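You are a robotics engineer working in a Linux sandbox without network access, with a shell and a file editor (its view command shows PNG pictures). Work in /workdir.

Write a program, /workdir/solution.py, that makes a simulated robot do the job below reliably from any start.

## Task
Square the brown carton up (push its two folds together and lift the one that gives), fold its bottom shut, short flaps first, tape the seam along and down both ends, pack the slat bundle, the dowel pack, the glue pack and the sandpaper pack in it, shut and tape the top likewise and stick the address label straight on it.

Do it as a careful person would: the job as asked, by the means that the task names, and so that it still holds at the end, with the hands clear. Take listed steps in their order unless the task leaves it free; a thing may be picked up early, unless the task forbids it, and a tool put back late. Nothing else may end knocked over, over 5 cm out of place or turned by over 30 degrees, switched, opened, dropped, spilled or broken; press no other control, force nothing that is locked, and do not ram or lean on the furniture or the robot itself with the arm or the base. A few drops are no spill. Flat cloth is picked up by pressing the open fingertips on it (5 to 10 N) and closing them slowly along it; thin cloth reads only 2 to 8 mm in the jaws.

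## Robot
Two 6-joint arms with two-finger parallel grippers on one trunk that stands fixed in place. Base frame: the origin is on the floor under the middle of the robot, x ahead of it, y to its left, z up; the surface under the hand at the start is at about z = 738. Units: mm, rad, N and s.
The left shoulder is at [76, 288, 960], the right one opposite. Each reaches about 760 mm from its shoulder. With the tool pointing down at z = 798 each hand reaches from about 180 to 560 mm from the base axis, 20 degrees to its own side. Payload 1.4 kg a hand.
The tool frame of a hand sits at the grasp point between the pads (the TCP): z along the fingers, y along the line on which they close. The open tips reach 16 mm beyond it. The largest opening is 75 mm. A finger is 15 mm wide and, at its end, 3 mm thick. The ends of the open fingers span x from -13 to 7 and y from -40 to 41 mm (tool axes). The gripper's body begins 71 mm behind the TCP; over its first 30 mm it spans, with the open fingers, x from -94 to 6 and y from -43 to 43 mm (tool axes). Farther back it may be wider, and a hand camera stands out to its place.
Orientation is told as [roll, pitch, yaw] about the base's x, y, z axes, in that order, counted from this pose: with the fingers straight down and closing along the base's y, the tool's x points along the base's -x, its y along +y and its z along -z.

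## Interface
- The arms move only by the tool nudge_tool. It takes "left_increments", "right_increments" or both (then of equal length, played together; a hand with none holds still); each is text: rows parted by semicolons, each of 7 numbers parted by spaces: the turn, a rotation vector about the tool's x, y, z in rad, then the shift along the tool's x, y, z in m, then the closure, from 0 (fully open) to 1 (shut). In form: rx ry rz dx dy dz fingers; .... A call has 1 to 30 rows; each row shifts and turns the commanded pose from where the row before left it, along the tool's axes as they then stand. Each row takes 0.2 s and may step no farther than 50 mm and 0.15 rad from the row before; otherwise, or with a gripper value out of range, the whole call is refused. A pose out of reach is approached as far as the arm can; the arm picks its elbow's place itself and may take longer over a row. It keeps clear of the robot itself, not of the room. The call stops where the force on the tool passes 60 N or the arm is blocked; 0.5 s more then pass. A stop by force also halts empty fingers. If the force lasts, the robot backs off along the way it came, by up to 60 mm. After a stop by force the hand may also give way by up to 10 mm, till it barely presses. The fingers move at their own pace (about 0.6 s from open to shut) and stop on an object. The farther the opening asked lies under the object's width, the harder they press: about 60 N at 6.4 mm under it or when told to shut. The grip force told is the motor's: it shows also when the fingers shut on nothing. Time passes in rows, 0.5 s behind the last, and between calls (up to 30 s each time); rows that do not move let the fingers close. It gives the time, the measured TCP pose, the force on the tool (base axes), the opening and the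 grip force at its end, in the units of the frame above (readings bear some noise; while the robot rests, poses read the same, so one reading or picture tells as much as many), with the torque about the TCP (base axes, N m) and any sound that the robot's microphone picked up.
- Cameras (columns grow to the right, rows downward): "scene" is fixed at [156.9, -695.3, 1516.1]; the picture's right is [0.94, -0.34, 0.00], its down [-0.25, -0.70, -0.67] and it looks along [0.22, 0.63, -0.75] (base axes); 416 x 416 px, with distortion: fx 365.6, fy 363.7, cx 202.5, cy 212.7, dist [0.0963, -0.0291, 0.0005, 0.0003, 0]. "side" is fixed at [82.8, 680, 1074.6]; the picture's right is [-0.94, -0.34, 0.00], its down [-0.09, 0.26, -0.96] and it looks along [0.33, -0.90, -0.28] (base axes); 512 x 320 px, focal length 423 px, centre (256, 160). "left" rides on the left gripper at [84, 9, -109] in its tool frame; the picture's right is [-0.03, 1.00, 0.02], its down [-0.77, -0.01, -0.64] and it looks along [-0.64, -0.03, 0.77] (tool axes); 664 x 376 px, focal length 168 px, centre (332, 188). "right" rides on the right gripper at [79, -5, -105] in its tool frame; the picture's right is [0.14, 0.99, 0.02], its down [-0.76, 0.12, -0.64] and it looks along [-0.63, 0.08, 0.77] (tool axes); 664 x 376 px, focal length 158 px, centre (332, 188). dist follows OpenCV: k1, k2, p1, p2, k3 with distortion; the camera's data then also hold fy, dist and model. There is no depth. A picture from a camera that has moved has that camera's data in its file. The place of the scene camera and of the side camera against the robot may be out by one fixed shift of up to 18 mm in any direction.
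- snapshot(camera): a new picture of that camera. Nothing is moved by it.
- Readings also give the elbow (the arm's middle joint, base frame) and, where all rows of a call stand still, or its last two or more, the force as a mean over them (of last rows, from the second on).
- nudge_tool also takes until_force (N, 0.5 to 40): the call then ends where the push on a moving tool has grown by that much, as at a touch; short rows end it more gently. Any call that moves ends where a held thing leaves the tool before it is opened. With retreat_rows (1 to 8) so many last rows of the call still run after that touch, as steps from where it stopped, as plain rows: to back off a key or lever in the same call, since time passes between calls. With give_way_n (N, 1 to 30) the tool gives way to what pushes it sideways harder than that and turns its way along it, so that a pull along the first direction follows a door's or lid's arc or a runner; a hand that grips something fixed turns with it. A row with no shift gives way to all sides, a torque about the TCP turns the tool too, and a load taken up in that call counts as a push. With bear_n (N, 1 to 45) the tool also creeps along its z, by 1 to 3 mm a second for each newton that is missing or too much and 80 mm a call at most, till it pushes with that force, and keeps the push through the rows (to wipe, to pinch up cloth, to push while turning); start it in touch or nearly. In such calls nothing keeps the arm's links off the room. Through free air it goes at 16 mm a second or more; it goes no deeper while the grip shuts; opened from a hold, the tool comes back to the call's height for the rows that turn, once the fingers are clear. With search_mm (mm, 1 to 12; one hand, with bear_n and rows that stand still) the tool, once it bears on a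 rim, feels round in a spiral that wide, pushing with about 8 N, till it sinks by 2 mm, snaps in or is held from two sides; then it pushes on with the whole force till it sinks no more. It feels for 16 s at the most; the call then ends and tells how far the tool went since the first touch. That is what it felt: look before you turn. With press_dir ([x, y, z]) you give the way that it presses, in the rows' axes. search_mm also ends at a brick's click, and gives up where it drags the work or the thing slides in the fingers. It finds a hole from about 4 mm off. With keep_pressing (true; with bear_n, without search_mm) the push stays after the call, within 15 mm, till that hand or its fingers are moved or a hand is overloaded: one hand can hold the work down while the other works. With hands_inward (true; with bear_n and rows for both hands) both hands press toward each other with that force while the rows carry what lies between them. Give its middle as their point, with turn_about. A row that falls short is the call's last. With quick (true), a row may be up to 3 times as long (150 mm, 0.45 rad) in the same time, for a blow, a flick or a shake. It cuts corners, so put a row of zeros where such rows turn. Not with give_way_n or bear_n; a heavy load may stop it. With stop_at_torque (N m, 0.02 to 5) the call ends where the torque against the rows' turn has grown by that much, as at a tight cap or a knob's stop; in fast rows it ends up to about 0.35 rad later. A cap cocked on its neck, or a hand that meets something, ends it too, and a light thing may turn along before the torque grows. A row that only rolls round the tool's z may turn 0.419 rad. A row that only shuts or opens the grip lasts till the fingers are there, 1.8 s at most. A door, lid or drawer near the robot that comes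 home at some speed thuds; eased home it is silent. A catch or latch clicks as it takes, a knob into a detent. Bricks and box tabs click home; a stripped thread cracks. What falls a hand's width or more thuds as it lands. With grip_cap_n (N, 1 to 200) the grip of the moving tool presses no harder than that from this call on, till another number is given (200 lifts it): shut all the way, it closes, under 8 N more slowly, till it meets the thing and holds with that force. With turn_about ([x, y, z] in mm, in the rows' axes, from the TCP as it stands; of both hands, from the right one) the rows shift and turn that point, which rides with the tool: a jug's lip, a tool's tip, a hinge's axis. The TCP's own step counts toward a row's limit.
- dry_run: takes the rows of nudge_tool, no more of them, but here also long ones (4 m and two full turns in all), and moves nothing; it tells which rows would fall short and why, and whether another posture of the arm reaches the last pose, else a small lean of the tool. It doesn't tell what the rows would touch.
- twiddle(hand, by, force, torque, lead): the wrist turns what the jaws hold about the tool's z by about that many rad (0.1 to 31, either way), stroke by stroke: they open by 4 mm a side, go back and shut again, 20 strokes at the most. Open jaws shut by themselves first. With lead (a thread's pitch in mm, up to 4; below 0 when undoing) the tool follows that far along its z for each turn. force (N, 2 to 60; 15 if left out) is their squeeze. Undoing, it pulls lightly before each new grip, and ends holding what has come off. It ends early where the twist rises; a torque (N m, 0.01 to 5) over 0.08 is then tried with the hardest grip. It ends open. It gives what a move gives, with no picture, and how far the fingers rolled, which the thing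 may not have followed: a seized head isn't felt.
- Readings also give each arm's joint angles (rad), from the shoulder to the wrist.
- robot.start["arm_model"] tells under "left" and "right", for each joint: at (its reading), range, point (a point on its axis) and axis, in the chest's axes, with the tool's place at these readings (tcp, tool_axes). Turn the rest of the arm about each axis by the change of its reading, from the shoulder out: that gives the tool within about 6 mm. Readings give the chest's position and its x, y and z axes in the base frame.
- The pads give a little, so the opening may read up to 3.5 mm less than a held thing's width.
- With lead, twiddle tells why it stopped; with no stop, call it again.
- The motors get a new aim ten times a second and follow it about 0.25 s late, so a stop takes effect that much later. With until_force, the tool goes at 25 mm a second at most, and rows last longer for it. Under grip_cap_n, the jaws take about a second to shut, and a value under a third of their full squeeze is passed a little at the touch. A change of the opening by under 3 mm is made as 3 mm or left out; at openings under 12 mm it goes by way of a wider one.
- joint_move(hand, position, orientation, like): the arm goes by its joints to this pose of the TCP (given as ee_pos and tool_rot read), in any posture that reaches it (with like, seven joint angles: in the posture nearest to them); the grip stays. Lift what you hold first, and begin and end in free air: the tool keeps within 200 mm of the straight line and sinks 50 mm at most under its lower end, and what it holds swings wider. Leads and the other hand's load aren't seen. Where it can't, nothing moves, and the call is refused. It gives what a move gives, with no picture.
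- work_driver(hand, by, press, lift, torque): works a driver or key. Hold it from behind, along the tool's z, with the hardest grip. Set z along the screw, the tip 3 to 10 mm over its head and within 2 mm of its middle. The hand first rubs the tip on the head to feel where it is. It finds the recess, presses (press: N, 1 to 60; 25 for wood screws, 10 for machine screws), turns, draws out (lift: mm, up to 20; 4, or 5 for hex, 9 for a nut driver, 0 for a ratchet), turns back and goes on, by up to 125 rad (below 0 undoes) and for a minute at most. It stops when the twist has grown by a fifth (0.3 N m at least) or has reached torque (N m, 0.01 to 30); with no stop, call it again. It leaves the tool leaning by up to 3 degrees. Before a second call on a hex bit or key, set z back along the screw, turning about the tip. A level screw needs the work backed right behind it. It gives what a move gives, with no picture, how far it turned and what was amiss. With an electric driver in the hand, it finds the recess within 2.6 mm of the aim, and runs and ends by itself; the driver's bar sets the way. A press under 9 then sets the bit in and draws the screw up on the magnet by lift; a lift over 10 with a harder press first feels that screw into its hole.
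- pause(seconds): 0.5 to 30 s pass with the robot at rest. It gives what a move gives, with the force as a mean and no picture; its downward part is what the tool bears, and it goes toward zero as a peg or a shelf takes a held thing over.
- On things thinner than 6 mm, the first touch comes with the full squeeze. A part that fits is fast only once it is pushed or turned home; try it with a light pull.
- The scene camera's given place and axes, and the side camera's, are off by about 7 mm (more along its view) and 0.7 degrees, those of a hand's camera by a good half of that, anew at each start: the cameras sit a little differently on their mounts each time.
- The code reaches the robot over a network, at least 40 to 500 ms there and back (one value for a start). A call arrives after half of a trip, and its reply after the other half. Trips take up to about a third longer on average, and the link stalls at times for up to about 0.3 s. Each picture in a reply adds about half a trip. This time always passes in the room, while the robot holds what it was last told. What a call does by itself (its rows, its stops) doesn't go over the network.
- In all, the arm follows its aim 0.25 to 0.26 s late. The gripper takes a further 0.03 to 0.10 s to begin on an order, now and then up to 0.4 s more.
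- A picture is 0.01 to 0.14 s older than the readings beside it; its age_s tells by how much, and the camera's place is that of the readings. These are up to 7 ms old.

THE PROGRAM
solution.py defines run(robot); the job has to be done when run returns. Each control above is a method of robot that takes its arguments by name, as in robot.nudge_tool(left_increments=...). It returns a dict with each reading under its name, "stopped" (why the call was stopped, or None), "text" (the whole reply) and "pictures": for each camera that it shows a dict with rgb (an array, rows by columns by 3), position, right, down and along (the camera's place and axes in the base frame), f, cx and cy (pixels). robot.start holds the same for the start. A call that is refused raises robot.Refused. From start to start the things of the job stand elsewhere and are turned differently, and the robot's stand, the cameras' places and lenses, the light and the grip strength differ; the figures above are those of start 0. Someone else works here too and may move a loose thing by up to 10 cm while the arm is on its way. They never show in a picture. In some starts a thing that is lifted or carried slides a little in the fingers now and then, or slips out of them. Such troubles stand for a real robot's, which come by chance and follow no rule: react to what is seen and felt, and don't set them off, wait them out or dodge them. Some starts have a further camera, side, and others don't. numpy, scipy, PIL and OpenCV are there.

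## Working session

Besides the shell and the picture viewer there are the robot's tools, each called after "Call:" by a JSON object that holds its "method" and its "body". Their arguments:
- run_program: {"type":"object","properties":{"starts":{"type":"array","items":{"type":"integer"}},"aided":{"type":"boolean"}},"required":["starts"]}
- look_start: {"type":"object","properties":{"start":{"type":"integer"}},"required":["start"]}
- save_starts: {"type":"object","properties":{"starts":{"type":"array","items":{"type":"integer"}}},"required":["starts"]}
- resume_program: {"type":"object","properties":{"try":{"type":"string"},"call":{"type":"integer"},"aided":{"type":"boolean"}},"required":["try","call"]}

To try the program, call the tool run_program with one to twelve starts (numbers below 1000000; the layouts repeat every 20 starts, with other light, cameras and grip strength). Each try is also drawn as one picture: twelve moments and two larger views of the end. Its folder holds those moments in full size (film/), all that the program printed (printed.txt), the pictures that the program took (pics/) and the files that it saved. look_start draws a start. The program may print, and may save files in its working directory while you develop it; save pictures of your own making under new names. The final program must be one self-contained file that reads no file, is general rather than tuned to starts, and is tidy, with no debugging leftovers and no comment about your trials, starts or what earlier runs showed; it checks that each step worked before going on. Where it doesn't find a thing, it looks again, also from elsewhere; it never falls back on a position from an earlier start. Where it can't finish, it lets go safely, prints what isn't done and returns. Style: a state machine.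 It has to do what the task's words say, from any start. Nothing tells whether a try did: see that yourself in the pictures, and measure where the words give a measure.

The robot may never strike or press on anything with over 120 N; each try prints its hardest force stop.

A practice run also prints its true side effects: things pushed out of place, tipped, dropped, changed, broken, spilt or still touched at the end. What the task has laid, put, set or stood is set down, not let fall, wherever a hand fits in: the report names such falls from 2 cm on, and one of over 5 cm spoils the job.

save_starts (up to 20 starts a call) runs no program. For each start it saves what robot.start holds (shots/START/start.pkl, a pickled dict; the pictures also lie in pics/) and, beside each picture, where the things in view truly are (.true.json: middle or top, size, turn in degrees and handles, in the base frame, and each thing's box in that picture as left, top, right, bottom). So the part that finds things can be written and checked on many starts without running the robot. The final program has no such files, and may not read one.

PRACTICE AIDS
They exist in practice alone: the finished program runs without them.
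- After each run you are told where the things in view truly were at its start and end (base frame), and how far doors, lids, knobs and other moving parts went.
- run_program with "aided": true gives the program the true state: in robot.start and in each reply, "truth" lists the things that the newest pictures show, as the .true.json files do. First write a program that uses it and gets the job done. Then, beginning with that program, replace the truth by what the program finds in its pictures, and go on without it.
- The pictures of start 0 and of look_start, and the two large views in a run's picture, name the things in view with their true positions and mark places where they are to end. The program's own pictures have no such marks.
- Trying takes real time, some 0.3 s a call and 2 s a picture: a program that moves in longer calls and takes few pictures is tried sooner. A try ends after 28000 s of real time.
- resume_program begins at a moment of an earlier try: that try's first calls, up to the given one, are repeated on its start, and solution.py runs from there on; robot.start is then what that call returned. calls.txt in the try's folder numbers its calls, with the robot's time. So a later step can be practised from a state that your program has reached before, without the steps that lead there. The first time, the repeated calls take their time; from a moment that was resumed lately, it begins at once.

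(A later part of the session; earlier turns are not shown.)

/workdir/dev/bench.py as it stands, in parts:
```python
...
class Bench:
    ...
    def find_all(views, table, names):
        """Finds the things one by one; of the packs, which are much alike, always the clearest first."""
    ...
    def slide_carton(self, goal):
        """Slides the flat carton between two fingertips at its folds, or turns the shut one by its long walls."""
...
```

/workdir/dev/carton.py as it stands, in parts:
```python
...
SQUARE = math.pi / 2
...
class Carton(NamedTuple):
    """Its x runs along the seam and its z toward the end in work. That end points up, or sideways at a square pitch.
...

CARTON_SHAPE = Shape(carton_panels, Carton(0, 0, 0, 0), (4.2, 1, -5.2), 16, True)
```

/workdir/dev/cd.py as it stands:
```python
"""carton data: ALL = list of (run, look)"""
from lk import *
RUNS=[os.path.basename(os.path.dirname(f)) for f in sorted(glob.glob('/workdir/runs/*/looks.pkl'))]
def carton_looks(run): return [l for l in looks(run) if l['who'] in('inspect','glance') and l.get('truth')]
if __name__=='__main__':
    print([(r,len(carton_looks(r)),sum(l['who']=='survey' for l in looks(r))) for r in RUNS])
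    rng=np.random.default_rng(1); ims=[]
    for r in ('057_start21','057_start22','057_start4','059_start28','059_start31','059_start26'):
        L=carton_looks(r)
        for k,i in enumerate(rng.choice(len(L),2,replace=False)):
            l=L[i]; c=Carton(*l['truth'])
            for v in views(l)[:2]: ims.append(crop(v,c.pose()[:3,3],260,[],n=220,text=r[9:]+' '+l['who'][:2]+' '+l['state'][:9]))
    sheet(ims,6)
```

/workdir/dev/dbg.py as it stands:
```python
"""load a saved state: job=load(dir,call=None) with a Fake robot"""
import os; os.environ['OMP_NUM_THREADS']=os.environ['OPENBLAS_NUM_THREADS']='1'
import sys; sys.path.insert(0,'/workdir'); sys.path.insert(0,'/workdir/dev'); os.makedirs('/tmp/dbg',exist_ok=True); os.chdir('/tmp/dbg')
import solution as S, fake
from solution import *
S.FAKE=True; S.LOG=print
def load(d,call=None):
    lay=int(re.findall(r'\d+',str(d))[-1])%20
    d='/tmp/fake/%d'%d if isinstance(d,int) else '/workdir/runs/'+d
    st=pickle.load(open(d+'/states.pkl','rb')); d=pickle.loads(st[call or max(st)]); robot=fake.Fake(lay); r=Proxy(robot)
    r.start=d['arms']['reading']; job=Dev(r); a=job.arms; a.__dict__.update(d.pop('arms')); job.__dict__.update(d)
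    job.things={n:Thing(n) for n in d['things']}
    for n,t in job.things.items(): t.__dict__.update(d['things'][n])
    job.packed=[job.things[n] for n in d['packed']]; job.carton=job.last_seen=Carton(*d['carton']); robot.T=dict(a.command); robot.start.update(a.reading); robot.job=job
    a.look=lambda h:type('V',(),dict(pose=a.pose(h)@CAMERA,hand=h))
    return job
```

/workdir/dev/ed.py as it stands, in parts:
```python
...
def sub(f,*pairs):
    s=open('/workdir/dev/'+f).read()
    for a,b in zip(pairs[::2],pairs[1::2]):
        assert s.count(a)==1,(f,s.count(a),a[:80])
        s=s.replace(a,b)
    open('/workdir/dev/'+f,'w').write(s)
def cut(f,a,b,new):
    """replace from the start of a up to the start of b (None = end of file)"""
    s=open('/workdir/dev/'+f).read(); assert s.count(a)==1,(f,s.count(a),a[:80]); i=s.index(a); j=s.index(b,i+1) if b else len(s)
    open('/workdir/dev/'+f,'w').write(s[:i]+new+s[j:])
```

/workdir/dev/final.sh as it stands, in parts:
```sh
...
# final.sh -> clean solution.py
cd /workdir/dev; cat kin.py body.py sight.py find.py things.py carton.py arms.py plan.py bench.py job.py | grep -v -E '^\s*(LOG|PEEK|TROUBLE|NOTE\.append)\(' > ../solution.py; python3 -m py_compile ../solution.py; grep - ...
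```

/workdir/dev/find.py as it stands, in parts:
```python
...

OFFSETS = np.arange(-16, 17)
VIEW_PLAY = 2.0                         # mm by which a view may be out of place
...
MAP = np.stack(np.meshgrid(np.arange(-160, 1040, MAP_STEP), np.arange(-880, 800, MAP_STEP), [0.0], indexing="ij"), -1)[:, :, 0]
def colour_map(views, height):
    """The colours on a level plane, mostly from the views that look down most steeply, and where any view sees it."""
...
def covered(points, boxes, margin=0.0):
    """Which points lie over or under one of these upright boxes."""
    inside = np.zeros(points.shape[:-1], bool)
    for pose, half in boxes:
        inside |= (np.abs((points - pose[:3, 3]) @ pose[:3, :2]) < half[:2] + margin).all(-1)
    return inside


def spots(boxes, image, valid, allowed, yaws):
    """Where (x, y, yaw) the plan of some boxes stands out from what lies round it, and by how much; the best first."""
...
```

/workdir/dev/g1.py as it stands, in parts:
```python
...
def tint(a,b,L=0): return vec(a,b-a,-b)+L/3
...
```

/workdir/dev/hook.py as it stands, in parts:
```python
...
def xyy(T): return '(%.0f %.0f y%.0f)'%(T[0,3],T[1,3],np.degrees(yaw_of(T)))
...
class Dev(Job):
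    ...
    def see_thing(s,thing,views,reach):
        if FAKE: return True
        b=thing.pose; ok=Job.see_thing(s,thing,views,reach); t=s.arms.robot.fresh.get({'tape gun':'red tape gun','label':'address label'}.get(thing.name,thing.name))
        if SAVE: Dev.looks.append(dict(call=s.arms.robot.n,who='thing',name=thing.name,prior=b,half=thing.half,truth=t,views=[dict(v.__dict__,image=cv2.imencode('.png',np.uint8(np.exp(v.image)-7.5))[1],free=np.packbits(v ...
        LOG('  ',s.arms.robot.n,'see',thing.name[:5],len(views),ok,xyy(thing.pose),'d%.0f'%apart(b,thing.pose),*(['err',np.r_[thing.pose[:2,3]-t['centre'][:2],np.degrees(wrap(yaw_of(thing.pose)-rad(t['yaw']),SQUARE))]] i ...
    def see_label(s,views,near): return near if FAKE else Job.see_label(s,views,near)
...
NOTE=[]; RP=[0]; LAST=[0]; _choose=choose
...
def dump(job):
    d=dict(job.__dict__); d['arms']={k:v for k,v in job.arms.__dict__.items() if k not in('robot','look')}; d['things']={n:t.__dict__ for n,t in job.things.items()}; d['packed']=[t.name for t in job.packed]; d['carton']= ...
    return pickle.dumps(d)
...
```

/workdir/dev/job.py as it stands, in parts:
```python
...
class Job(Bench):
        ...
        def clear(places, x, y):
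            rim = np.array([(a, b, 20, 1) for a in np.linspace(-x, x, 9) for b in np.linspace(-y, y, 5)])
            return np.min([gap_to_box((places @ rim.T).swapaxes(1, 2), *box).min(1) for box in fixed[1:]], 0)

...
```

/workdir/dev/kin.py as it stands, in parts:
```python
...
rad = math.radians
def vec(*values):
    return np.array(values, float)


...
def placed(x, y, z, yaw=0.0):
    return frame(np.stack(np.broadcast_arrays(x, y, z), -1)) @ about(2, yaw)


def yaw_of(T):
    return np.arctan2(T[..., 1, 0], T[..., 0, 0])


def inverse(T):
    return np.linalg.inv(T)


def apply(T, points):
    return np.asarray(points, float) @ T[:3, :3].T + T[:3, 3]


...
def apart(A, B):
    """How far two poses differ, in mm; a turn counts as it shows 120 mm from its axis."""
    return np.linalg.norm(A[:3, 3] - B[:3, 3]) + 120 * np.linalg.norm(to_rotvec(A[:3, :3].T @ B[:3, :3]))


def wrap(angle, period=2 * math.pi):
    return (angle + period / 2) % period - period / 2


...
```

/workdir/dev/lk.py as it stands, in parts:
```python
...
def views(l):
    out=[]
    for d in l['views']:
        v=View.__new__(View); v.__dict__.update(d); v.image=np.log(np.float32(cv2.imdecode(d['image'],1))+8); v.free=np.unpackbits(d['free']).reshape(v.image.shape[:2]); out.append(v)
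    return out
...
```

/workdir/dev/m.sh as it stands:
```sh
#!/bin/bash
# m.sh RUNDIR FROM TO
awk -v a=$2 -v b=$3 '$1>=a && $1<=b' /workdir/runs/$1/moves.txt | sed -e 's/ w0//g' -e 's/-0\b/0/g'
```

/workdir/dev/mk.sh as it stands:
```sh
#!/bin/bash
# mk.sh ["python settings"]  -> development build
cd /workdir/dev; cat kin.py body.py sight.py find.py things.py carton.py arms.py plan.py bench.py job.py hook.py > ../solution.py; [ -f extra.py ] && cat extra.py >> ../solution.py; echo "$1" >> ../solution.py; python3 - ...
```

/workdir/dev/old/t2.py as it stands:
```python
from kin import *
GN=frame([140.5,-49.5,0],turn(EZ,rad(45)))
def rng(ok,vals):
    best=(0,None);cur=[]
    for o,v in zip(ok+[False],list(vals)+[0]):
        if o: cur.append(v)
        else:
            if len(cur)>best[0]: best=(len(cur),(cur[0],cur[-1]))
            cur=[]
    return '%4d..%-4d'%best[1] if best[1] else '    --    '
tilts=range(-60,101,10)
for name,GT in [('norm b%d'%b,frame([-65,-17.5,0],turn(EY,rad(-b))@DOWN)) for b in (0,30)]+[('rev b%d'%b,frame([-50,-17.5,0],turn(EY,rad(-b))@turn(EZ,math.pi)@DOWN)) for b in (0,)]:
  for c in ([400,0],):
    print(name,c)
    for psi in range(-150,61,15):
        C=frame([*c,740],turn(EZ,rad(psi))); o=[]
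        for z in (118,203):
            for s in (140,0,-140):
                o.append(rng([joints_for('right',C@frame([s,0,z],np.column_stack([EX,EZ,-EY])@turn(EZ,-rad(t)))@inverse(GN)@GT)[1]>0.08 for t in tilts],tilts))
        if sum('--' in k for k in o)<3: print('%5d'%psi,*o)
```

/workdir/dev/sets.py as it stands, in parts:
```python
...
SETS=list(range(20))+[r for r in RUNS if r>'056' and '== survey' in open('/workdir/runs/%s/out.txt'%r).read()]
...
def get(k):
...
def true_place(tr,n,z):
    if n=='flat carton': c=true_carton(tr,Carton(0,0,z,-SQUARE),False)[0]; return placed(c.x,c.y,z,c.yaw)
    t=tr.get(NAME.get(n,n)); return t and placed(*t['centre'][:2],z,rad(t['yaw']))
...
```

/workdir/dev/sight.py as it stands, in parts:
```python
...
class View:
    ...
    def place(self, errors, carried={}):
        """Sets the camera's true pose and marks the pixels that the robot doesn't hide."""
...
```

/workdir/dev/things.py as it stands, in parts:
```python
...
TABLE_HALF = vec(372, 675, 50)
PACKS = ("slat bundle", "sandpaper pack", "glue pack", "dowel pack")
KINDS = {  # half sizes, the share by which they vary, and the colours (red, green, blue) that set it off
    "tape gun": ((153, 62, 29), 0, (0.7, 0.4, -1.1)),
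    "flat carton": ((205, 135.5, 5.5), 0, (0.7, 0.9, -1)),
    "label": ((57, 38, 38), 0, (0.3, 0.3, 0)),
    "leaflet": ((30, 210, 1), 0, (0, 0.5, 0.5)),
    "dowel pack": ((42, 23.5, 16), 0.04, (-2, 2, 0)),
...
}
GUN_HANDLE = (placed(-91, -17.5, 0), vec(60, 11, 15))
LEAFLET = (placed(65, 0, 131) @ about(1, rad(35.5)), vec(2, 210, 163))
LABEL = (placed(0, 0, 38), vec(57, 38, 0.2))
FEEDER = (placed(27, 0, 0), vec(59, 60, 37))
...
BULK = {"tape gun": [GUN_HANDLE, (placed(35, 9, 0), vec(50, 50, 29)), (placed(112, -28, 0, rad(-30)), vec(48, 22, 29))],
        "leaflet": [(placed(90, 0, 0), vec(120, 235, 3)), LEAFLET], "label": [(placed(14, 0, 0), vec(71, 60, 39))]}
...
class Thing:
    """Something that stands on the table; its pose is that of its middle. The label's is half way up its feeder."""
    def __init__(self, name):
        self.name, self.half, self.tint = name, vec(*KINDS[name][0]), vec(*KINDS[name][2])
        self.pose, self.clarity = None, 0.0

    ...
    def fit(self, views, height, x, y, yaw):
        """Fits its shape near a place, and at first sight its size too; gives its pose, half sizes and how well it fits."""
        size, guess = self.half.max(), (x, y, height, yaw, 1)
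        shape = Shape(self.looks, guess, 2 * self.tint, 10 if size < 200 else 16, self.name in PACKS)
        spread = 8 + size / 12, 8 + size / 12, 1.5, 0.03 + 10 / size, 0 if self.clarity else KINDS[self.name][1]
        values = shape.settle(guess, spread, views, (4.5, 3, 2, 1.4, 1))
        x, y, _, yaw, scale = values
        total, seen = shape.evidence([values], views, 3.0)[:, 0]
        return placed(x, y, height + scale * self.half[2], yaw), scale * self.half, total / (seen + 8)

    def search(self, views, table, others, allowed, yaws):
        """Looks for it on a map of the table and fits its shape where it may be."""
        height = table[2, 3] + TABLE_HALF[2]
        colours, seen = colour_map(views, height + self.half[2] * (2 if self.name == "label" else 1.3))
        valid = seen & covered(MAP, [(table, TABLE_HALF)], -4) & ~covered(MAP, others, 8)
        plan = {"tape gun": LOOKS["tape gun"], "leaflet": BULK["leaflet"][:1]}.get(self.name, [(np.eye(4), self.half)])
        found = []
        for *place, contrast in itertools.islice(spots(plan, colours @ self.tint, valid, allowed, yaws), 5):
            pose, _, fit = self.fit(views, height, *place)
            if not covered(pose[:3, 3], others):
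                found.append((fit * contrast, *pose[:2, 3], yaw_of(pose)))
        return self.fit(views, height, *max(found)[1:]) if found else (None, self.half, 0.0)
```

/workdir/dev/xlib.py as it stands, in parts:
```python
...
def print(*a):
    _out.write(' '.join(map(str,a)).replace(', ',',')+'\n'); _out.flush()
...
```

```bash
cd /workdir/dev; cat ed.py; python3 - <<'EOF'
import pickle,numpy as np
R=pickle.load(open('/tmp/col.pkl','rb')); D=np.array([r['flat carton'][:3]-r['flat carton'][3:6] for r in R]); o=np.argsort(np.arctan2(D[:,2],D[:,1]))
print(' '.join('%d/%.2f/%.1f'%(np.degrees(np.arctan2(d[2],d[1])),np.hypot(*d[1:]),d[0]) for d in D[o]))
EOF
cat t2.py; grep -n "def colours" -A8 sight.py
```

```text
"""tiny edit helper"""
def sub(f,*pairs):
    s=open('/workdir/dev/'+f).read()
    for a,b in zip(pairs[::2],pairs[1::2]):
        assert s.count(a)==1,(f,s.count(a),a[:80])
        s=s.replace(a,b)
    open('/workdir/dev/'+f,'w').write(s)
def cut(f,a,b,new):
    """replace from the start of a up to the start of b (None = end of file)"""
    s=open('/workdir/dev/'+f).read(); assert s.count(a)==1,(f,s.count(a),a[:80]); i=s.index(a); j=s.index(b,i+1) if b else len(s)
    open('/workdir/dev/'+f,'w').write(s[:i]+new+s[j:])
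-45/0.11/0.1 0/0.08/0.1 2/0.09/0.1 12/0.08/0.2 16/0.17/0.2 30/0.09/0.3 31/0.16/0.1 32/0.08/0.3 40/0.16/-0.1 40/0.13/-0.0 44/0.18/0.1 47/0.15/0.1 51/0.16/0.2 52/0.18/0.2 53/0.17/0.2 53/0.19/0.1 53/0.09/-0.0 54/0.18/0.1 56/0.09/-0.0 56/0.16/0.3 56/0.09/0.0 59/0.10/0.1 59/0.18/-0.0 63/0.23/-0.1 64/0.23/-0.1 66/0.17/0.0 67/0.19/0.2 72/0.27/0.2 73/0.20/0.1 76/0.20/0.1 76/0.21/0.1 76/0.20/0.1 76/0.23/0.2 78/0.22/-0.1 78/0.20/0.1 78/0.22/-0.1 80/0.18/0.1 81/0.13/0.2 82/0.18/0.2 82/0.19/0.0 83/0.14/-0.0 83/0.19/0.0 83/0.22/0.1 85/0.27/-0.0 88/0.13/0.1 92/0.31/-0.1 93/0.23/0.1 96/0.29/0.0 98/0.06/0.3 107/0.17/0.2 107/0.17/0.2
"""fit from the real priors (kick: extra displacement)"""
from cd import *
from multiprocessing import Pool
P={}
USE=['052_start0','055_start1','056_start20']+[r for r in RUNS if r[:3]=='057' or r>'059']
def one(a):
    r,kick,reach,tries,pp=a; P.update(pp); cv2.setNumThreads(1); rng=np.random.default_rng(0); out=[]
    for i,l in enumerate(carton_looks(r)):
        ins=l['who']=='inspect'
        if 'TILT' in l['note'] or kick and (not ins or i%3): continue
        t=Carton(*l['truth']); g=Carton(*l['prior']); g=g._replace(floor=g.floor+3*(r<'058')); vs=views(l); a=rng.uniform(0,7)
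        g=g._replace(x=g.x+kick*np.cos(a),y=g.y+kick*np.sin(a),yaw=g.yaw+kick/200*rng.uniform(-1,1)); t0=time.process_time()
        if P.get('flap'):
            if not ins or t.pitch: continue
            s=rng.choice((1,3) if max(t.flap1,t.flap3)>.26 else (0,2)); g=g.folded([s],t.angle(s)+rad(28 if t.angle(s)<1.1 else -35))
        c,q=g.fit(vs,reach,tries if ins else 0); d=np.array(c)-t; d[3]=wrap(d[3],math.pi); d[[6+k for k in l['miss']]]=0
        if max(t.flap1,t.flap3)>.3: d[[6,8]]=0
        if l['state']=='tape' and not ins: d[6:10]=0
        out.append((ins,t.pitch>0,np.hypot(*d[:2]),abs(np.degrees(d[3])),abs(np.degrees(d[5])),np.abs(np.degrees(d[6:10])).max(),q,time.process_time()-t0))
        if (out[-1][2]>8 or out[-1][4]>4 or out[-1][5]>10 or q<.35) and not(r=='059_start26' and 190<l['call']<310): print('  ',r[:3],r[9:],l['call'],l['who'][:2],show(c),show(t),'q%.2f'%q,'prior off %.0f'%apart(g.place(),t.place()),flush=True)
    return out
def test(kick,reach,tries,**pp):
    with Pool(2) as p: R=np.array(sum(p.map(one,[(r,kick,reach,tries,pp) for r in USE],1),[]))
    for w in(1,0):
        S=R[R[:,0]==w]
        if len(S): print(['gl','in'][w],' '.join('%s %.1f/%.1f'%(n,*np.percentile(S[:,k],(50,90))) for n,k in(('xy',2),('yaw',3),('sh',4),('fl',5))),'bad %d/%d'%((S[:,2]>8).sum(),len(S)),'q %.2f/%.2f'%tuple(np.percentile(S[:,6],(5,50))),'%.2fs'%S[:,7].mean())
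if __name__=='__main__':
    test(0,30,10); test(0,30,10,flap=1)
69:    def colours(self, pixels):
70-        return cv2.remap(self.image, pixels, None, cv2.INTER_LINEAR, borderMode=cv2.BORDER_REPLICATE)
71-
72-    def shows(self, pixels):
73-        return cv2.remap(self.free, pixels.reshape(-1, *pixels.shape[-2:]), None, cv2.INTER_NEAREST).reshape(pixels.shape[:-1]) > 0
74-
75-
76-PLAN_STEP, PLAN_CORNER = 1.5, vec(100, -700)
77-
```

```bash
cd /workdir/dev; python3 - <<'EOF'
from ed import *
cut('things.py','KINDS = {','GUN_HANDLE =','''KINDS = {  # half sizes, the share by which they vary, and pairs of tints that may set its top and its rim off from the table
    "tape gun": ((153, 62, 29), 0, [(tint(1, 0.2), tint(1.4, 2.2))]),
    "flat carton": ((205, 135.5, 5.5), 0, [(tint(*hue, 0.3), 4 * tint(*hue)) for hue in ((-0.2, 1), (0.6, 0.8), (1, 0), (0.6, -0.8))]),
    "label": ((57, 38, 38), 0, [(tint(0, 0, 0.6), tint(0.2, 0.4, 1.2))]),
    "leaflet": ((30, 210, 1), 0, [(tint(-0.3, -0.2, 1), tint(-0.7, -0.3, 2))]),
    "dowel pack": ((42, 23.5, 16), 0.04, [(tint(-2, 0), tint(-5, 1))]),
    "sandpaper pack": ((49.5, 25.5, 12), 0.04, [(tint(1.2, 1, 0.2), tint(2, 2, 0.3))]),
    "slat bundle": ((100, 22.5, 11.5), 0.01, [(tint(-0.2, -0.2, 1), tint(0.4, 0))]),
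    "glue pack": ((54.5, 20, 17), 0.04, [(tint(-1, -1.4, 0.6), tint(-4, -5))]),
}
''')
sub('find.py','''OFFSETS = np''','''def tint(red, yellow, light=0.0):
    """Weights for the logarithms of red, green and blue that tell how much redder, yellower and lighter a colour is."""
    return vec(red, yellow - red, -yellow) + light / 3


OFFSETS = np''')
sub('things.py','''self.name, self.half, self.tint = name, vec(*KINDS[name][0]), vec(*KINDS[name][2])''','''self.name, self.half, self.tint = name, vec(*KINDS[name][0]), KINDS[name][2][0][1]''',
'guess, 2 * self.tint,','guess, self.tint,',
'''        for *place, contrast in itertools.islice(spots(plan, colours @ self.tint, valid, allowed, yaws), 5):
            pose, _, fit = self.fit(views, height, *place)
            if not covered(pose[:3, 3], others):
                found.append((fit * contrast, *pose[:2, 3], yaw_of(pose)))
        return self.fit(views, height, *max(found)[1:]) if found else (None, self.half, 0.0)''',
'''        for top_tint, self.tint in KINDS[self.name][2]:
            for *place, contrast in itertools.islice(spots(plan, colours @ top_tint, valid, allowed, yaws), 5):
                pose, _, fit = self.fit(views, height, *place)
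                if not covered(pose[:3, 3], others):
                    found.append((fit * contrast, self.tint, pose))
        if not found:
            return None, self.half, 0.0
        NOTE.append(found)
        _, self.tint, pose = max(found, key=lambda f: f[0])
        return self.fit(views, height, *pose[:2, 3], yaw_of(pose))''')
sub('hook.py',"""[]),NOTE.pop()); return ok""","""[]),NOTE.pop()); NOTE.clear(); return ok""")
EOF
cat > f1.py <<'EOF'
"""finding on all saved surveys; f1.py [save]"""
from sets import *
_search=Thing.search; MARG={}
def search(s,*a):
    S.NOTE.clear(); r=_search(s,*a)
    if S.NOTE: F=S.NOTE[0]; b=max(F,key=lambda f:f[0]); MARG[s.name]=max([0]+[f[0]/b[0] for f in F if np.linalg.norm(f[2][:3,3]-b[2][:3,3])>25]),b[0]/max(r[2],.01)
    return r
Thing.search=search
def f(k):
    cv2.setNumThreads(1); V,z,table,tr=get(k); t=time.process_time(); o={}
    try: th=Bench.find_all(V,table,KINDS)
    except Trouble as e: print(k,e); return {},0,table,{}
    for n,a in th.items():
        P=true_place(tr,n,z)
        if P is not None: o[n]=np.r_[(a.pose[:2,3]-P[:2,3])@a.pose[:2,:2]+(95*(n=='leaflet'),0),np.degrees(wrap(yaw_of(a.pose)-yaw_of(P),SQUARE)),2*a.half[0]-tr[n]['size'][0] if n in PACKS else 0,a.clarity,MARG[n]]
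    return o,time.process_time()-t,table,{n:(a.pose,a.half) for n,a in th.items()}
if __name__=='__main__':
    K=[k for k in SETS if any(str(k).startswith(a) for a in sys.argv[1:])] or SETS
    R=Pool(2).map(f,K,1); print('time %.0f'%R[0][1]); F=lambda a:' '.join('%.1f'%x for x in a)
    if 'save' in sys.argv: pickle.dump([r[2:] for r in R[:20]],open('/workdir/dev/found.pkl','wb'))
    for n in KINDS:
        I=[i for i in range(len(R)) if n in R[i][0]]; A=np.array([R[i][0][n] for i in I]); m=np.median(A,0); bad=(np.abs(A-m*(n=='leaflet'))[:,:4]>(10,10,6,7)).any(1)
        print(n,len(A),'med',F(m[:4]),'sd',F(A[~bad].std(0)[:4]),'q %.2f min %.2f'%(m[4],A[~bad].min(0)[4]),'rival %.2f'%A[:,5].max(),K[I[A[:,5].argmax()]],'contrast min %.2f'%A[:,6].min())
        for i,a in list(zip(np.array(I)[bad],A[bad]))[:6]: print('    bad',K[i],a[:4],'%.2f'%a[4])
EOF
./mk.sh; time python3 f1.py
```

```text
060_start51 the leaflet isn't found
time 14
tape gun 50 med -0.0 0.1 -0.0 0.0 sd 1.6 1.7 0.6 0.0 q 0.83 min 0.49 rival 0.70 14 contrast min 0.16
flat carton 50 med 0.9 -2.2 0.3 0.0 sd 1.9 1.2 0.2 0.0 q 1.06 min 0.67 rival 0.20 064_start48 contrast min 0.08
label 50 med -2.1 -0.8 0.0 0.0 sd 1.9 2.0 0.5 0.0 q 1.12 min 0.85 rival 0.00 0 contrast min 0.43
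leaflet 28 med 27.6 -1.6 0.0 0.0 sd 4.4 2.3 0.3 0.0 q 0.57 min 0.34 rival 0.09 060_start47 contrast min 0.08
dowel pack 50 med -0.1 1.1 -0.1 -0.3 sd 2.0 1.7 0.5 0.7 q 0.91 min 0.67 rival 0.39 060_start41 contrast min 0.28
sandpaper pack 50 med 0.6 1.7 -0.1 0.0 sd 1.9 1.5 0.3 0.9 q 0.90 min 0.58 rival 0.15 14 contrast min 0.12
slat bundle 50 med -0.7 1.0 -0.1 0.3 sd 1.7 1.4 0.4 0.9 q 0.62 min 0.32 rival 0.41 060_start42 contrast min 0.32
glue pack 50 med -0.4 0.4 -0.1 -0.4 sd 2.2 1.8 0.5 1.0 q 0.73 min 0.40 rival 0.49 12 contrast min 0.42
real	5m39.539s
user	11m9.350s
sys	0m0.607s
```

```bash
cd /workdir/dev; cat > /tmp/g.py <<'EOF'
import sys; sys.path.insert(0,'/workdir/dev')
from sets import *
_s=Thing.search
def search(s,*a):
    S.NOTE.clear(); r=_s(s,*a); print('  ',s.name,[('%.3f'%f[0],xyy(f[2])) for f in (S.NOTE or [[]])[0]]); return r
Thing.search=search
V,z,T,tr=get(14); Bench.find_all(V,T,['tape gun']); print(xyy(true_place(tr,'tape gun',z)),xyy(true_place(tr,'sandpaper pack',z)))
V,z,T,tr=get('060_start51'); print(xyy(T),z,tr['slat bundle']['centre'],tr.get('carton leaflet'))
try: Bench.find_all(V,T,['tape gun','flat carton','label','leaflet'])
except Trouble: pass
V,z,T,tr=get(11); print(xyy(T),z);Bench.find_all(V,T,['label','leaflet'])
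EOF
python3 /tmp/g.py
```

```text
   tape gun [('0.280', '(35 -530 y-55)'), ('0.196', '(74 -518 y-123)'), ('0.077', '(66 -590 y81)')]
(36 -530 y-53) (413 -267 y-138)
(578 -190 y2) 746.3734748119251 [339.0, 62.0, 757.0] {'name': 'carton leaflet', 'centre': [742.0, -172.0, 878.0], 'size': [420.0, 193.0, 265.0], 'yaw': -86.0, 'tilt': 0, 'foot_top_z': [746.0, 1011.0]}
   tape gun [('0.325', '(421 -554 y68)'), ('0.028', '(391 -519 y-14)'), ('0.026', '(413 -484 y-84)')]
   flat carton [('0.116', '(375 -206 y-74)'), ('-0.029', '(800 -224 y-92)'), ('0.015', '(399 -289 y-73)'), ('0.060', '(375 -206 y-74)'), ('-0.024', '(800 -225 y-92)'), ('0.164', '(375 -207 y-74)'), ('0.087', '(375 -207 y-74)'), ('0.082', '(375 -207 y-73)'), ('-0.030', '(800 -228 y-92)'), ('-0.028', '(799 -228 y-92)'), ('-0.016', '(506 -261 y-85)'), ('-0.030', '(862 -301 y-122)'), ('-0.018', '(954 -231 y-88)'), ('-0.007', '(784 -246 y-86)'), ('-0.008', '(718 -643 y-99)'), ('-0.017', '(874 -263 y-123)')]
   label [('0.473', '(633 -481 y-10)')]
   leaflet [('-0.073', '(764 -237 y5)'), ('-0.060', '(764 -237 y5)'), ('-0.074', '(781 -179 y-9)'), ('-0.048', '(834 -235 y18)'), ('-0.051', '(824 -214 y21)')]
(580 -187 y2) 745.3865950352689
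   label [('0.612', '(631 -482 y-10)')]
   leaflet [('0.086', '(681 -184 y4)'), ('-0.086', '(738 -181 y-14)'), ('-0.080', '(762 -186 y-11)'), ('-0.072', '(764 -244 y5)')]
```

```bash
cd /workdir/dev; python3 - <<'EOF'
from dbg import *
F=pickle.load(open('/workdir/dev/found.pkl','rb'))
print(*[xyy(inverse(T)@th['leaflet'][0]) for T,th in F])
print(*[int(np.linalg.norm(th['leaflet'][0][:2,3])) for T,th in F])
EOF
```

```text
(186 52 y0) (157 60 y3) (181 49 y-0) (181 159 y-4) (125 86 y2) (161 119 y1) (171 156 y5) (184 62 y1) (184 56 y0) (173 57 y0) (201 19 y-0) (102 -0 y2) (181 18 y-0) (173 17 y-0) (182 57 y0) (153 151 y8) (190 43 y-3) (183 55 y1) (192 64 y0) (193 -14 y-3)
718 777 670 758 724 635 720 742 762 724 801 706 827 661 651 691 771 720 728 765
```

```bash
cd /workdir/dev; cat > /tmp/g.py <<'EOF'
import sys; sys.path.insert(0,'/workdir/dev')
from sets import *
VAR=[(BULK['leaflet'][:1],tint(-.3,-.2,1),1),([(np.eye(4),vec(22,215,1))],tint(-.3,-.2,1),1),([(np.eye(4),vec(22,215,1))],tint(-1,-1.4,.6),1),([(placed(-5,0,0),vec(14,215,1))],tint(-1,-1.4,.6),1),([(placed(30,0,0),vec(50,215,1))],tint(-.3,-.2,1),20)]
def f(k):
    cv2.setNumThreads(1); V,z,T,tr=get(k); ahead=apply(inverse(T),MAP)[...,0]; o=[]
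    for plan,t,h in VAR:
        c,seen=colour_map(V,z+h); valid=seen&covered(MAP,[(T,TABLE_HALF)],-4); r=(9,0,0,0,0)
        for i,(*p,con) in enumerate(itertools.islice(spots(plan,c@t,valid,ahead>0,yaw_of(T)+np.radians(range(-21,22,3))),5)):
            pose,_,q=Thing('leaflet').fit(V,z,*p)
            if q>.25: r=(i,con,*(p[:2]-pose[:2,3])@pose[:2,:2],np.degrees(p[2]-yaw_of(pose))); break
        o.append(r)
    return o
if __name__=='__main__':
    R=np.array(Pool(2).map(f,SETS,1))
    for A in R.swapaxes(0,1): ok=A[:,0]<9; print(Counter(A[:,0].astype(int).tolist()),'con %.2f min %.2f'%(np.median(A[:,1]),A[ok,1].min()),'off',A[ok,2:].mean(0),A[ok,2:].std(0))
EOF
time python3 /tmp/g.py
```

```text
Counter({0: 43, 1: 5, 2: 2, 9: 1}) con 0.20 min 0.08 off [6 -1 -1] [25 21 4]
Counter({0: 35, 1: 10, 9: 4, 2: 2}) con 0.16 min 0.08 off [-7 2 0] [20 16 1]
Counter({0: 32, 1: 12, 9: 4, 4: 2, 2: 1}) con 0.15 min 0.07 off [-6 2 0] [16 14 1]
Counter({0: 42, 1: 7, 2: 2}) con 0.19 min 0.09 off [-12 0 -0] [4 4 1]
Counter({0: 27, 9: 15, 1: 4, 2: 3, 3: 2}) con 0.12 min 0.08 off [80 -2 2] [13 13 7]
real	1m20.392s
user	2m35.717s
sys	0m0.908s
```

```bash
cd /workdir/dev; python3 - <<'EOF'
from ed import *
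sub('things.py','[(tint(-0.3, -0.2, 1), tint(-0.7, -0.3, 2))]','[(tint(-1, -1.4, 0.6), tint(-0.7, -0.3, 2))]',
'"leaflet": BULK["leaflet"][:1]}','"leaflet": [LEAFLET_FOOT]}',
'LABEL = (placed','LEAFLET_FOOT = (placed(-17, 0, 0), vec(14, 215, 1))\nLABEL = (placed')
EOF
./mk.sh; cat > t4.py <<'EOF'
"""carton fits from real priors with other tints"""
from cd import *
from multiprocessing import Pool
def one(a):
    r,ang=a; cv2.setNumThreads(1); out=[]; S.CARTON_SHAPE.tint=np.float32(tint(6.7*math.cos(rad(ang)),6.7*math.sin(rad(ang))))
    for i,l in enumerate(carton_looks(r)[::2]):
        if 'TILT' in l['note']: continue
        t=Carton(*l['truth']); g=Carton(*l['prior']); vs=views(l)
        if apart(g.place(),t.place())>25: g=t
        c,q=g.fit(vs,10,0); d=np.array(c)-t; d[3]=wrap(d[3],math.pi); d[[6+k for k in l['miss']]]=0
        if max(t.flap1,t.flap3)>.3: d[[6,8]]=0
        out.append((np.hypot(*d[:2]),abs(np.degrees(d[3])),abs(np.degrees(d[5])),np.abs(np.degrees(d[6:10])).max(),q))
    A=np.array(out); return '%s %d n%d '%(r,ang,len(A))+' '.join('%s %.1f/%.1f'%(n,*np.percentile(A[:,k],(50,90))) for k,n in enumerate(('xy','yaw','sh','fl')))+' q %.2f/%.2f'%tuple(np.percentile(A[:,4],(5,50)))
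if __name__=='__main__':
    print(*Pool(2).map(one,[(r,a) for r in('064_start42','064_start56','064_start43') for a in (51,20,-10,90)],1),sep='\n')
EOF
time python3 t4.py; python3 - <<'EOF'
import pickle,numpy as np,sys
sys.path.insert(0,'/workdir/dev')
from sets import *
R=pickle.load(open('/tmp/col.pkl','rb'))
print(*['%s %d/%.2f'%(k,np.degrees(np.arctan2(d[2],d[1])),np.hypot(*d[1:])) for k,r in zip(SETS,R) for d in [r['flat carton'][:3]-r['flat carton'][3:6]] if str(k)>'064' and '_' in str(k)])
EOF
```

```text
064_start42 51 n33 xy 1.8/3.2 yaw 0.2/0.4 sh 0.4/1.0 fl 1.7/3.2 q 0.42/0.55
064_start42 20 n33 xy 1.6/3.2 yaw 0.2/0.4 sh 0.4/1.0 fl 1.7/3.2 q 0.48/0.59
064_start42 -10 n33 xy 1.6/3.1 yaw 0.2/0.4 sh 0.3/0.9 fl 1.4/4.6 q 0.53/0.64
064_start42 90 n33 xy 1.7/3.2 yaw 0.2/0.4 sh 0.4/0.8 fl 1.6/7.4 q 0.33/0.50
064_start56 51 n32 xy 2.0/3.5 yaw 0.2/0.7 sh 0.3/0.9 fl 1.7/3.8 q 0.54/0.68
064_start56 20 n32 xy 2.0/3.7 yaw 0.2/0.7 sh 0.3/1.0 fl 1.6/2.7 q 0.54/0.68
064_start56 -10 n32 xy 1.8/3.6 yaw 0.2/0.7 sh 0.3/1.0 fl 1.6/4.2 q 0.47/0.62
064_start56 90 n32 xy 2.1/3.4 yaw 0.2/0.7 sh 0.3/0.8 fl 1.5/3.8 q 0.54/0.68
064_start43 51 n22 xy 1.8/2.7 yaw 0.2/0.4 sh 0.5/1.1 fl 1.3/3.1 q 0.54/0.69
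064_start43 20 n22 xy 1.8/2.7 yaw 0.2/0.5 sh 0.6/1.0 fl 1.4/3.0 q 0.53/0.66
064_start43 -10 n22 xy 1.9/2.9 yaw 0.3/0.5 sh 0.6/1.0 fl 1.4/3.1 q 0.22/0.56
064_start43 90 n22 xy 1.7/2.7 yaw 0.2/0.4 sh 0.6/1.1 fl 1.3/2.9 q 0.54/0.69
064_start42 2/0.09 064_start43 82/0.19 064_start44 40/0.16 064_start45 53/0.09 064_start47 78/0.22 064_start48 98/0.06 064_start49 56/0.16 064_start50 -45/0.11 064_start52 88/0.13 064_start54 53/0.17 064_start56 76/0.21 064_start59 52/0.18
real	0m24.673s
user	0m46.402s
sys	0m0.477s
```

```bash
cd /workdir/dev; python3 - <<'EOF'
from ed import *
sub('carton.py','(4.2, 1, -5.2)','tint(5.7, 3.5)')
EOF
for s in 42 44 45 48 56 59; do echo "# $s"; grep -m1 -A7 '== tip_over' ../runs/064_start$s/out.txt | grep -v -e glance -e '== rec' | cut -c1-150; done; c=$(grep -m1 '== tip_over' ../runs/064_start56/out.txt | cut -d' ' -f4); ./m.sh 064_start56 $((c+6)) $((c+14));  c=$(grep -m1 '== tip_over' ../runs/064_start59/out.txt | cut -d' ' -f4); ./m.sh 064_start59 $((c+6)) $((c+14))
```

```text
# 42
== tip_over call 839 t 1718 cpu 306
   839 plan turn the carton over 27 l az-86 tilt60 cam[-10 1 -2] r az82 tilt50 cam[-10 1 -0]
     peek 848 axis 90 C(322 -51 y98 p90 s1|95 90 96 87)  [278 68 273] [367 -112 265]
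   span 251.35998661978851 232.45132929227475
TROUBLE 848 tip_over the carton has slipped out 27 
     peek 849 axis 90 C(322 -51 y98 p90 s1|95 90 96 87)  [278 68 273] [367 -112 265]
# 44
== tip_over call 483 t 948 cpu 116
   483 plan turn the carton over 27 l az-86 tilt60 cam[-10 -2 2] r az82 tilt50 cam[-10 1 -0]
     peek 492 axis 68 C(338 -22 y114 p90 s2|92 90 94 88) TILT 21  [284 67 259] [386 -119 256]
   span 252.03592156112694 252.7445712995608
     peek 494 axis 90 C(362 -13 y114 p90 s2|91 90 94 88)  [327 87 184] [433 -96 185]
   499 inspect C(362 -12 y-66 p90 s-2|0 2 0 -0) q0.67
== tip_over call 499 t 976 cpu 118
# 45
== tip_over call 471 t 1037 cpu 122
   471 plan turn the carton over 26 l az-86 tilt60 cam[-10 -1 0] r az82 tilt50 cam[-10 1 -0]
     peek 480 axis 76 C(324 8 y109 p90 s1|92 90 94 90) TILT 14  [273 101 257] [367 -93 254]
   span 253.9329977118381 255.36191118471746
     peek 482 axis 90 C(356 18 y111 p90 s1|92 90 94 90)  [316 119 185] [417 -71 195]
   487 inspect C(355 21 y-69 p90 s-1|-1 1 0 -0) q0.63
== tip_over call 487 t 1068 cpu 124
# 48
== tip_over call 900 t 2118 cpu 164
   900 plan turn the carton over 26 l az-86 tilt60 cam[-10 -2 2] r az72 tilt60 cam[-10 2 -2]
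     peek 909 axis 90 C(391 -95 y98 p90 s1|90 90 90 88)  [295 28 267] [387 -131 261]
   span 253.85599024877922 220.694398304078
TROUBLE 909 tip_over the carton has slipped out 26 
     peek 910 axis 90 C(391 -95 y98 p90 s1|90 90 90 88)  [295 28 267] [387 -131 261]
# 56
== tip_over call 627 t 1265 cpu 236
   627 plan turn the carton over 27 l az-86 tilt60 cam[-10 -1 0] r az82 tilt50 cam[-10 1 -0]
     peek 636 axis 90 C(341 -49 y108 p90 s-1|90 90 90 96)  [285 52 267] [378 -118 263]
   span 252.60835785529665 228.402756107088
TROUBLE 636 tip_over the carton has slipped out 27 
     peek 637 axis 90 C(341 -49 y108 p90 s-1|90 90 90 96)  [285 52 267] [378 -118 263]
# 59
== tip_over call 453 t 953 cpu 106
   453 plan turn the carton over 27 l az-86 tilt60 cam[-10 -1 0] r az82 tilt50 cam[-10 1 -0]
     peek 462 axis 71 C(329 -23 y108 p90 s1|95 90 96 86) TILT 19  [277 73 254] [367 -123 257]
   span 255.15735751872154 255.33350637020192
     peek 464 axis 90 C(355 -13 y108 p90 s1|95 90 95 86)  [322 90 183] [415 -104 193]
   469 inspect C(356 -12 y-72 p90 s-1|0 1 0 0) q0.72
== tip_over call 469 t 983 cpu 108
633 l [263 52 178] e[-2 -1 -1] F[-1 0 0] w75 | r [376 -134 174] e[0 -5 -1] F[1 -1 0] w75
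634 l [264 52 177] e[-11 5 -12] F[-2 4 -1] w75 | r [376 -133 173] e[14 -17 -10] F[1 -3 0] w75
635 l [285 52 267] e[0 -2 -8] F[0 -1 0] w75 | r [378 -118 263] e[4 -8 -8] F[0 0 -1] w75
638 l [281 100 292] e[0 -4 -5] F[-2 0 -1] w75
639 r [373 -169 300] e[-1 -5 -2] F[0 1 -1] w75
640 l [275 131 310] e[1 -4 -2] F[2 0 1] w75
459 l [260 68 175] e[-3 3 -4] F[-1 0 0] w75 | r [355 -126 176] e[1 -2 1] F[-1 0 0] w75
460 l [261 68 174] e[-10 9 -15] F[-2 5 -1] w75 | r [355 -127 174] e[13 -14 -8] F[2 -5 0] w75
461 l [277 73 254] e[-4 9 -20] F[-2 4 -1] w75 | r [367 -123 257] e[11 -16 -14] F[2 -5 -2] w75
463 l [322 90 183] e[-4 9 -8] F[0 6 3] w75 | r [415 -104 193] e[16 -15 6] F[0 -6 6] w75
465 l [310 115 180] e[0 0 -2] F[1 0 -1] w75 | r [421 -129 177] e[-2 1 -1] F[-1 0 0] w75
466 l [351 142 242] e[-1 0 -2] F[-1 0 0] w75
```

```bash
cd /workdir/runs/064_start56; ls; cat ../../dev/x_pad.py | head -40; for s in 42 48 44 45; do c=$(grep -m1 '== tip_over' ../064_start$s/out.txt | cut -d' ' -f4); ../../dev/m.sh 064_start$s $((c+6)) $((c+8)); done; grep -h -e peek -e span ../06[23]_start46/out.txt | head -12 | cut -c1-130
```

```text
calls.txt
film
film.png
looks.pkl
moves.txt
out.txt
pics
printed.txt
solution.py
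states.pkl
def tip_over(self):
    arms, carton = self.arms, self.carton; r=arms.robot
    if carton.other_flaps: return None
    V=VARIANTS[self.visits['tip_over']-1] if self.visits['tip_over']<=len(VARIANTS) else None
    if not V: return None
    a0,h0,F,W=V['a'],V['h'],V['F'],V.get('w',0)
    steps = [(30, a0, h0), (0, a0, h0)]+[(0,*s) for s in V['way']]+[(30,*V['way'][-1])]
    point = lambda h, out, ahead, up: apply(self.carton.place(), (-SIDE[h] * (124 + out), ahead, up))
    inward = {h: SIDE[h] * carton.place()[:3, 0] for h in HANDS}
    TT={h: TURNS[V['ok'](*(inward[h]@TURNS).T,TURNS[:,2,1])] for h in HANDS}
    tip=lambda R: TIP-(W/2)*np.sign(R[...,2,1,None])*EY
    opts={h:Options(frame(np.array([point(h,*s) for s in steps[:3]])-np.einsum('nab,nb->na',TT[h],tip(TT[h]))[:,None],TT[h][:,None]),W,touching=3) for h in HANDS}
    ways=self.plan(opts,[self.scene()]*2+[self.around()],'tip'); turns={h:TT[h][ways[h]] for h in HANDS}
    for h in HANDS: arms.grip(h,W)
    LOG('  F',F,'W',W,'n in tool',*[100*inward[h]@turns[h] for h in HANDS])
    poses = lambda step, force=0: {h: leaning(h, frame(point(h,*step)-turns[h]@tip(turns[h]),turns[h]), force * inward[h],tip(turns[h])) for h in HANDS}
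    self.go(poses(steps[0])); self.glance(); P0=self.carton.place()
    if FAKE: return self.tip_over
    def state():
        r.snapshot(camera='scene'); self.truth(); return RP[0]
    K0=state()
    def log():
        D=inverse(P0)@state()@inverse(K0)@P0
        LOG('  ',r.n,'rot',np.degrees(to_rotvec(D[:3,:3])),*['%s F%s'%(apply(inverse(P0@D)@arms.pose(h),tip(turns[h])),arms.force(h)@P0[:3,:3]) for h in HANDS])
    arms.move(poses(steps[1]),step=10); arms.move(poses(steps[1],F),step=8); log()
    for s in steps[2:-1]: arms.move(poses(s,F),step=V.get('step',4)); log()
    arms.move(poses(steps[-2]),step=8); arms.move(poses(steps[-1]),step=10)
    r.snapshot(camera='scene'); t=true_carton(r.fresh,self.carton,True); self.carton=t[0]
    return self.tip_over
Dev.tip_over=tip_over
845 l [260 69 180] e[-4 4 2] F[0 1 0] w75 | r [365 -127 175] e[2 -3 1] F[1 -1 1] w75
846 l [262 68 180] e[-9 9 -8] F[-1 4 0] w75 | r [362 -126 175] e[12 -13 -8] F[2 -4 0] w75
847 l [278 68 273] e[-3 4 -1] F[0 0 -1] w75 | r [367 -112 265] e[3 -5 -7] F[0 -1 0] w75
906 l [270 25 176] e[-1 2 -1] F[0 1 0] w75 | r [392 -151 175] e[2 -3 -3] F[1 0 0] w75
907 l [270 25 176] e[-14 7 -12] F[-2 4 0] w75 | r [392 -151 174] e[20 -15 -9] F[2 -4 -1] w75
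908 l [295 28 267] e[2 2 -7] F[-1 0 -2] w75 | r [387 -131 261] e[2 -3 -10] F[-1 0 0] w75
489 l [267 60 179] e[-4 4 2] F[-2 0 0] w75 | r [378 -125 176] e[5 0 1] F[1 0 0] w75
490 l [270 59 180] e[-11 8 -6] F[-3 4 1] w75 | r [377 -124 176] e[18 -11 -6] F[3 -4 0] w75
491 l [284 67 259] e[-7 9 -14] F[-1 2 -1] w75 | r [386 -119 256] e[15 -12 -15] F[0 -4 -1] w75
477 l [258 95 177] e[-2 3 -1] F[-1 2 0] w75 | r [355 -98 172] e[-1 -3 -3] F[1 -2 0] w75
478 l [258 94 176] e[-10 8 -11] F[-2 7 1] w75 | r [355 -97 171] e[12 -13 -12] F[2 -5 0] w75
479 l [273 101 257] e[-5 9 -18] F[-2 5 -2] w75 | r [367 -93 254] e[11 -14 -17] F[1 -5 0] w75
     peek 741 axis 71 C(325 -22 y111 p90 s2|90 89 95 87) TILT 19  [277 72 256] [370 -116 263]
   span 250.43785878715536 250.13663926698717
     peek 743 axis 90 C(349 -10 y110 p90 s2|90 89 95 90)  [321 92 183] [416 -95 190]
```

```bash
cd /workdir/dev; cp x_pad.py extra.py; python3 - <<'EOF'
from ed import *
sub('extra.py',"    a0,h0,F,W=","""    goal=placed(*self.places['work'][:3,3],rad(V['yaw']))
    if apart(carton.place(),goal)>35: self.slide_carton(goal); carton=self.carton
    a0,h0,F,W=""")
EOF
./mk.sh "RESUME=('/workdir/runs/064_start56',627,None)
OK=lambda lo,hi,side=1:(lambda x,across,along,up:(along>.5)&(abs(up)>.55)&(np.sign(up)*across>lo)&(abs(across)<hi)&(abs(x)<side))
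B=[(-60,170),(-52,192),(-68,146)]
VARIANTS=[dict(a=-64,h=146,w=75,yaw=y,F=F,ok=ok,way=B) for y,F,ok in ((-65,4.5,OK(.4,.58)),(-65,8,OK(.4,.58)),(-90,4.5,OK(.4,.58,.2)),(-90,8,OK(.4,.58,.2)),(-90,8,OK(.6,.7,.2)))]+[dict(a=-64,h=146,w=75,yaw=-90,F=7,ok=OK(.4,.58,.2),way=[(-58,185),(-54,210),(-50,234),(-46,202),(-6,170),(-2,150)])]"; python3 fake.py 16; grep -e plan -e ' F ' -e TROUB /tmp/fake/16/out.txt | cut -c1-150
```

```text
16 == tip_over call 651 t 1265 cpu 2 lim 0 DONE
   627 plan tip 27 l az-86 tilt60 cam[-10 -2 2] r az82 tilt50 cam[-10 1 -0]
  F 4.5 W 75 n in tool [-23 -54 81] [55 54 64]
   630 plan tip 27 l az-86 tilt60 cam[-10 -2 2] r az82 tilt50 cam[-10 1 -0]
  F 8 W 75 n in tool [-23 -54 81] [55 54 64]
   632 plan push it along 28 l az-36 tilt20 cam[-6 -8 0] r az36 tilt20 cam[-6 8 -0]
   641 plan tip 27 l az-72 tilt60 cam[-10 -2 -2] r az72 tilt60 cam[-10 2 -2]
  F 4.5 W 75 n in tool [18 -54 82] [18 54 82]
   645 plan tip 27 l az-72 tilt60 cam[-10 -2 -2] r az72 tilt60 cam[-10 2 -2]
  F 8 W 75 n in tool [18 -54 82] [18 54 82]
   647 plan tip 27 l az-82 tilt50 cam[-10 -1 0] r az82 tilt50 cam[-10 -0 -2]
  F 8 W 75 n in tool [14 -64 76] [-3 65 76]
   649 plan tip 27 l az-72 tilt60 cam[-10 -2 -2] r az72 tilt60 cam[-10 2 -2]
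  F 7 W 75 n in tool [18 -54 82] [18 54 82]
```

Call:
{"method": "resume_program", "body": {"try": "064_start56", "call": 627, "aided": true}}

```text
start 56: the program ran to its end; ended at 1491 s after 154 calls; force stops 0; side effects: carton back is still touched; picture: runs/065_start56/film.png
truly, at the start (base frame, mm): brown carton middle [458.0, 64.0, 751.0], turned -84.0 degrees; slat bundle middle [666.0, 217.0, 761.0], turned 110.0 degrees; brown carton inside top [413.0, 60.0, 838.0], turned -84.0 degrees; dowel pack middle [344.0, 250.0, 764.0], turned -29.0 degrees; glue pack middle [313.0, 464.0, 765.0], turned 139.0 degrees; sandpaper pack middle [551.0, 298.0, 761.0], turned 119.0 degrees; address label middle [631.0, -311.0, 824.0], turned -101.0 degrees; brown carton back bottom flap middle [381.0, -114.0, 761.0], turned to 0.0 degrees (shut 90.0, open 0.0); brown carton front bottom flap middle [364.0, 55.0, 751.0], turned to 0.0 degrees (shut 90.0, open 0.0); brown carton left bottom flap middle [365.0, 90.0, 758.0], turned to 0.0 degrees (shut 90.0, open 0.0); brown carton left wall middle [454.0, 99.0, 758.0], turned to 2.0 degrees (shut 90.0, open 0.0); brown carton back wall middle [474.0, -105.0, 761.0], turned to 178.0 degrees (shut 90.0, open 0.0); brown carton left top flap middle [544.0, 108.0, 758.0], turned to 0.0 degrees (shut 90.0, open 0.0); brown carton front top flap middle [551.0, 73.0, 751.0], turned to 0.0 degrees (shut 90.0, open 0.0); brown carton back top flap middle [568.0, -96.0, 761.0], turned to 0.0 degrees (shut 90.0, open 0.0); red tape gun middle [417.0, -335.0, 778.0], turned -16.0 degrees
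truly, at the end (base frame, mm): brown carton middle [358.0, -57.0, 760.0], turned 83.0 degrees; slat bundle middle [500.0, 475.0, 761.0], turned -90.0 degrees; brown carton inside top [405.0, -69.0, 845.0], turned 83.0 degrees; dowel pack middle [402.0, 496.0, 764.0], turned -30.0 degrees; glue pack middle [313.0, 464.0, 765.0], turned 139.0 degrees; sandpaper pack middle [551.0, 298.0, 761.0], turned 119.0 degrees; address label middle [631.0, -311.0, 824.0], turned -101.0 degrees; brown carton back wall middle [363.0, -70.0, 933.0], turned to 89.5 degrees (shut 90.0, open 0.0); brown carton back top flap middle [270.0, -58.0, 937.0], turned to -0.5 degrees (shut 90.0, open 0.0); brown carton right wall middle [376.0, 57.0, 854.0], turned to 90.5 degrees (shut 90.0, open 0.0); brown carton right top flap middle [287.0, 68.0, 857.0], turned to 0.7 degrees (shut 90.0, open 0.0); brown carton back bottom flap middle [412.0, -74.0, 888.0], turned to 90.1 degrees (shut 90.0, open 0.0); brown carton left wall middle [345.0, -184.0, 839.0], turned to 90.5 degrees (shut 90.0, open 0.0); brown carton left bottom flap middle [397.0, -148.0, 841.0], turned to 89.9 degrees (shut 90.0, open 0.0); brown carton left top flap middle [255.0, -173.0, 843.0], turned to -0.5 degrees (shut 90.0, open 0.0); brown carton right bottom flap middle [417.0, 8.0, 849.0], turned to 89.9 degrees (shut 90.0, open 0.0)
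truly, parts that move: brown carton back bottom flap turns from 90 (shut) to 0 (open) degrees: 0 at the start, -22.3 to 90.3 on the way, 90.1 at the end; brown carton front bottom flap turns from 90 (shut) to 0 (open) degrees: 0 at the start, -1.3 to 90.3 on the way, 90.1 at the end; brown carton left bottom flap turns from 90 (shut) to 0 (open) degrees: 0 at the start, -0.4 to 150 on the way, 89.9 at the end; brown carton left wall turns from 90 (shut) to 0 (open) degrees: 2 at the start, 2 to 135 on the way, 90.5 at the end; brown carton back wall turns from 90 (shut) to 0 (open) degrees: 178 at the start, 45 to 178 on the way, 89.5 at the end; brown carton left top flap turns from 90 (shut) to 0 (open) degrees: 0 at the start, -1.4 to 2.1 on the way, -0.5 at the end; brown carton front top flap turns from 90 (shut) to 0 (open) degrees: 0 at the start, -0.7 to 9.8 on the way, 2 at the end; brown carton back top flap turns from 90 (shut) to 0 (open) degrees: 0 at the start, -0.9 to 3.3 on the way, -0.5 at the end
```

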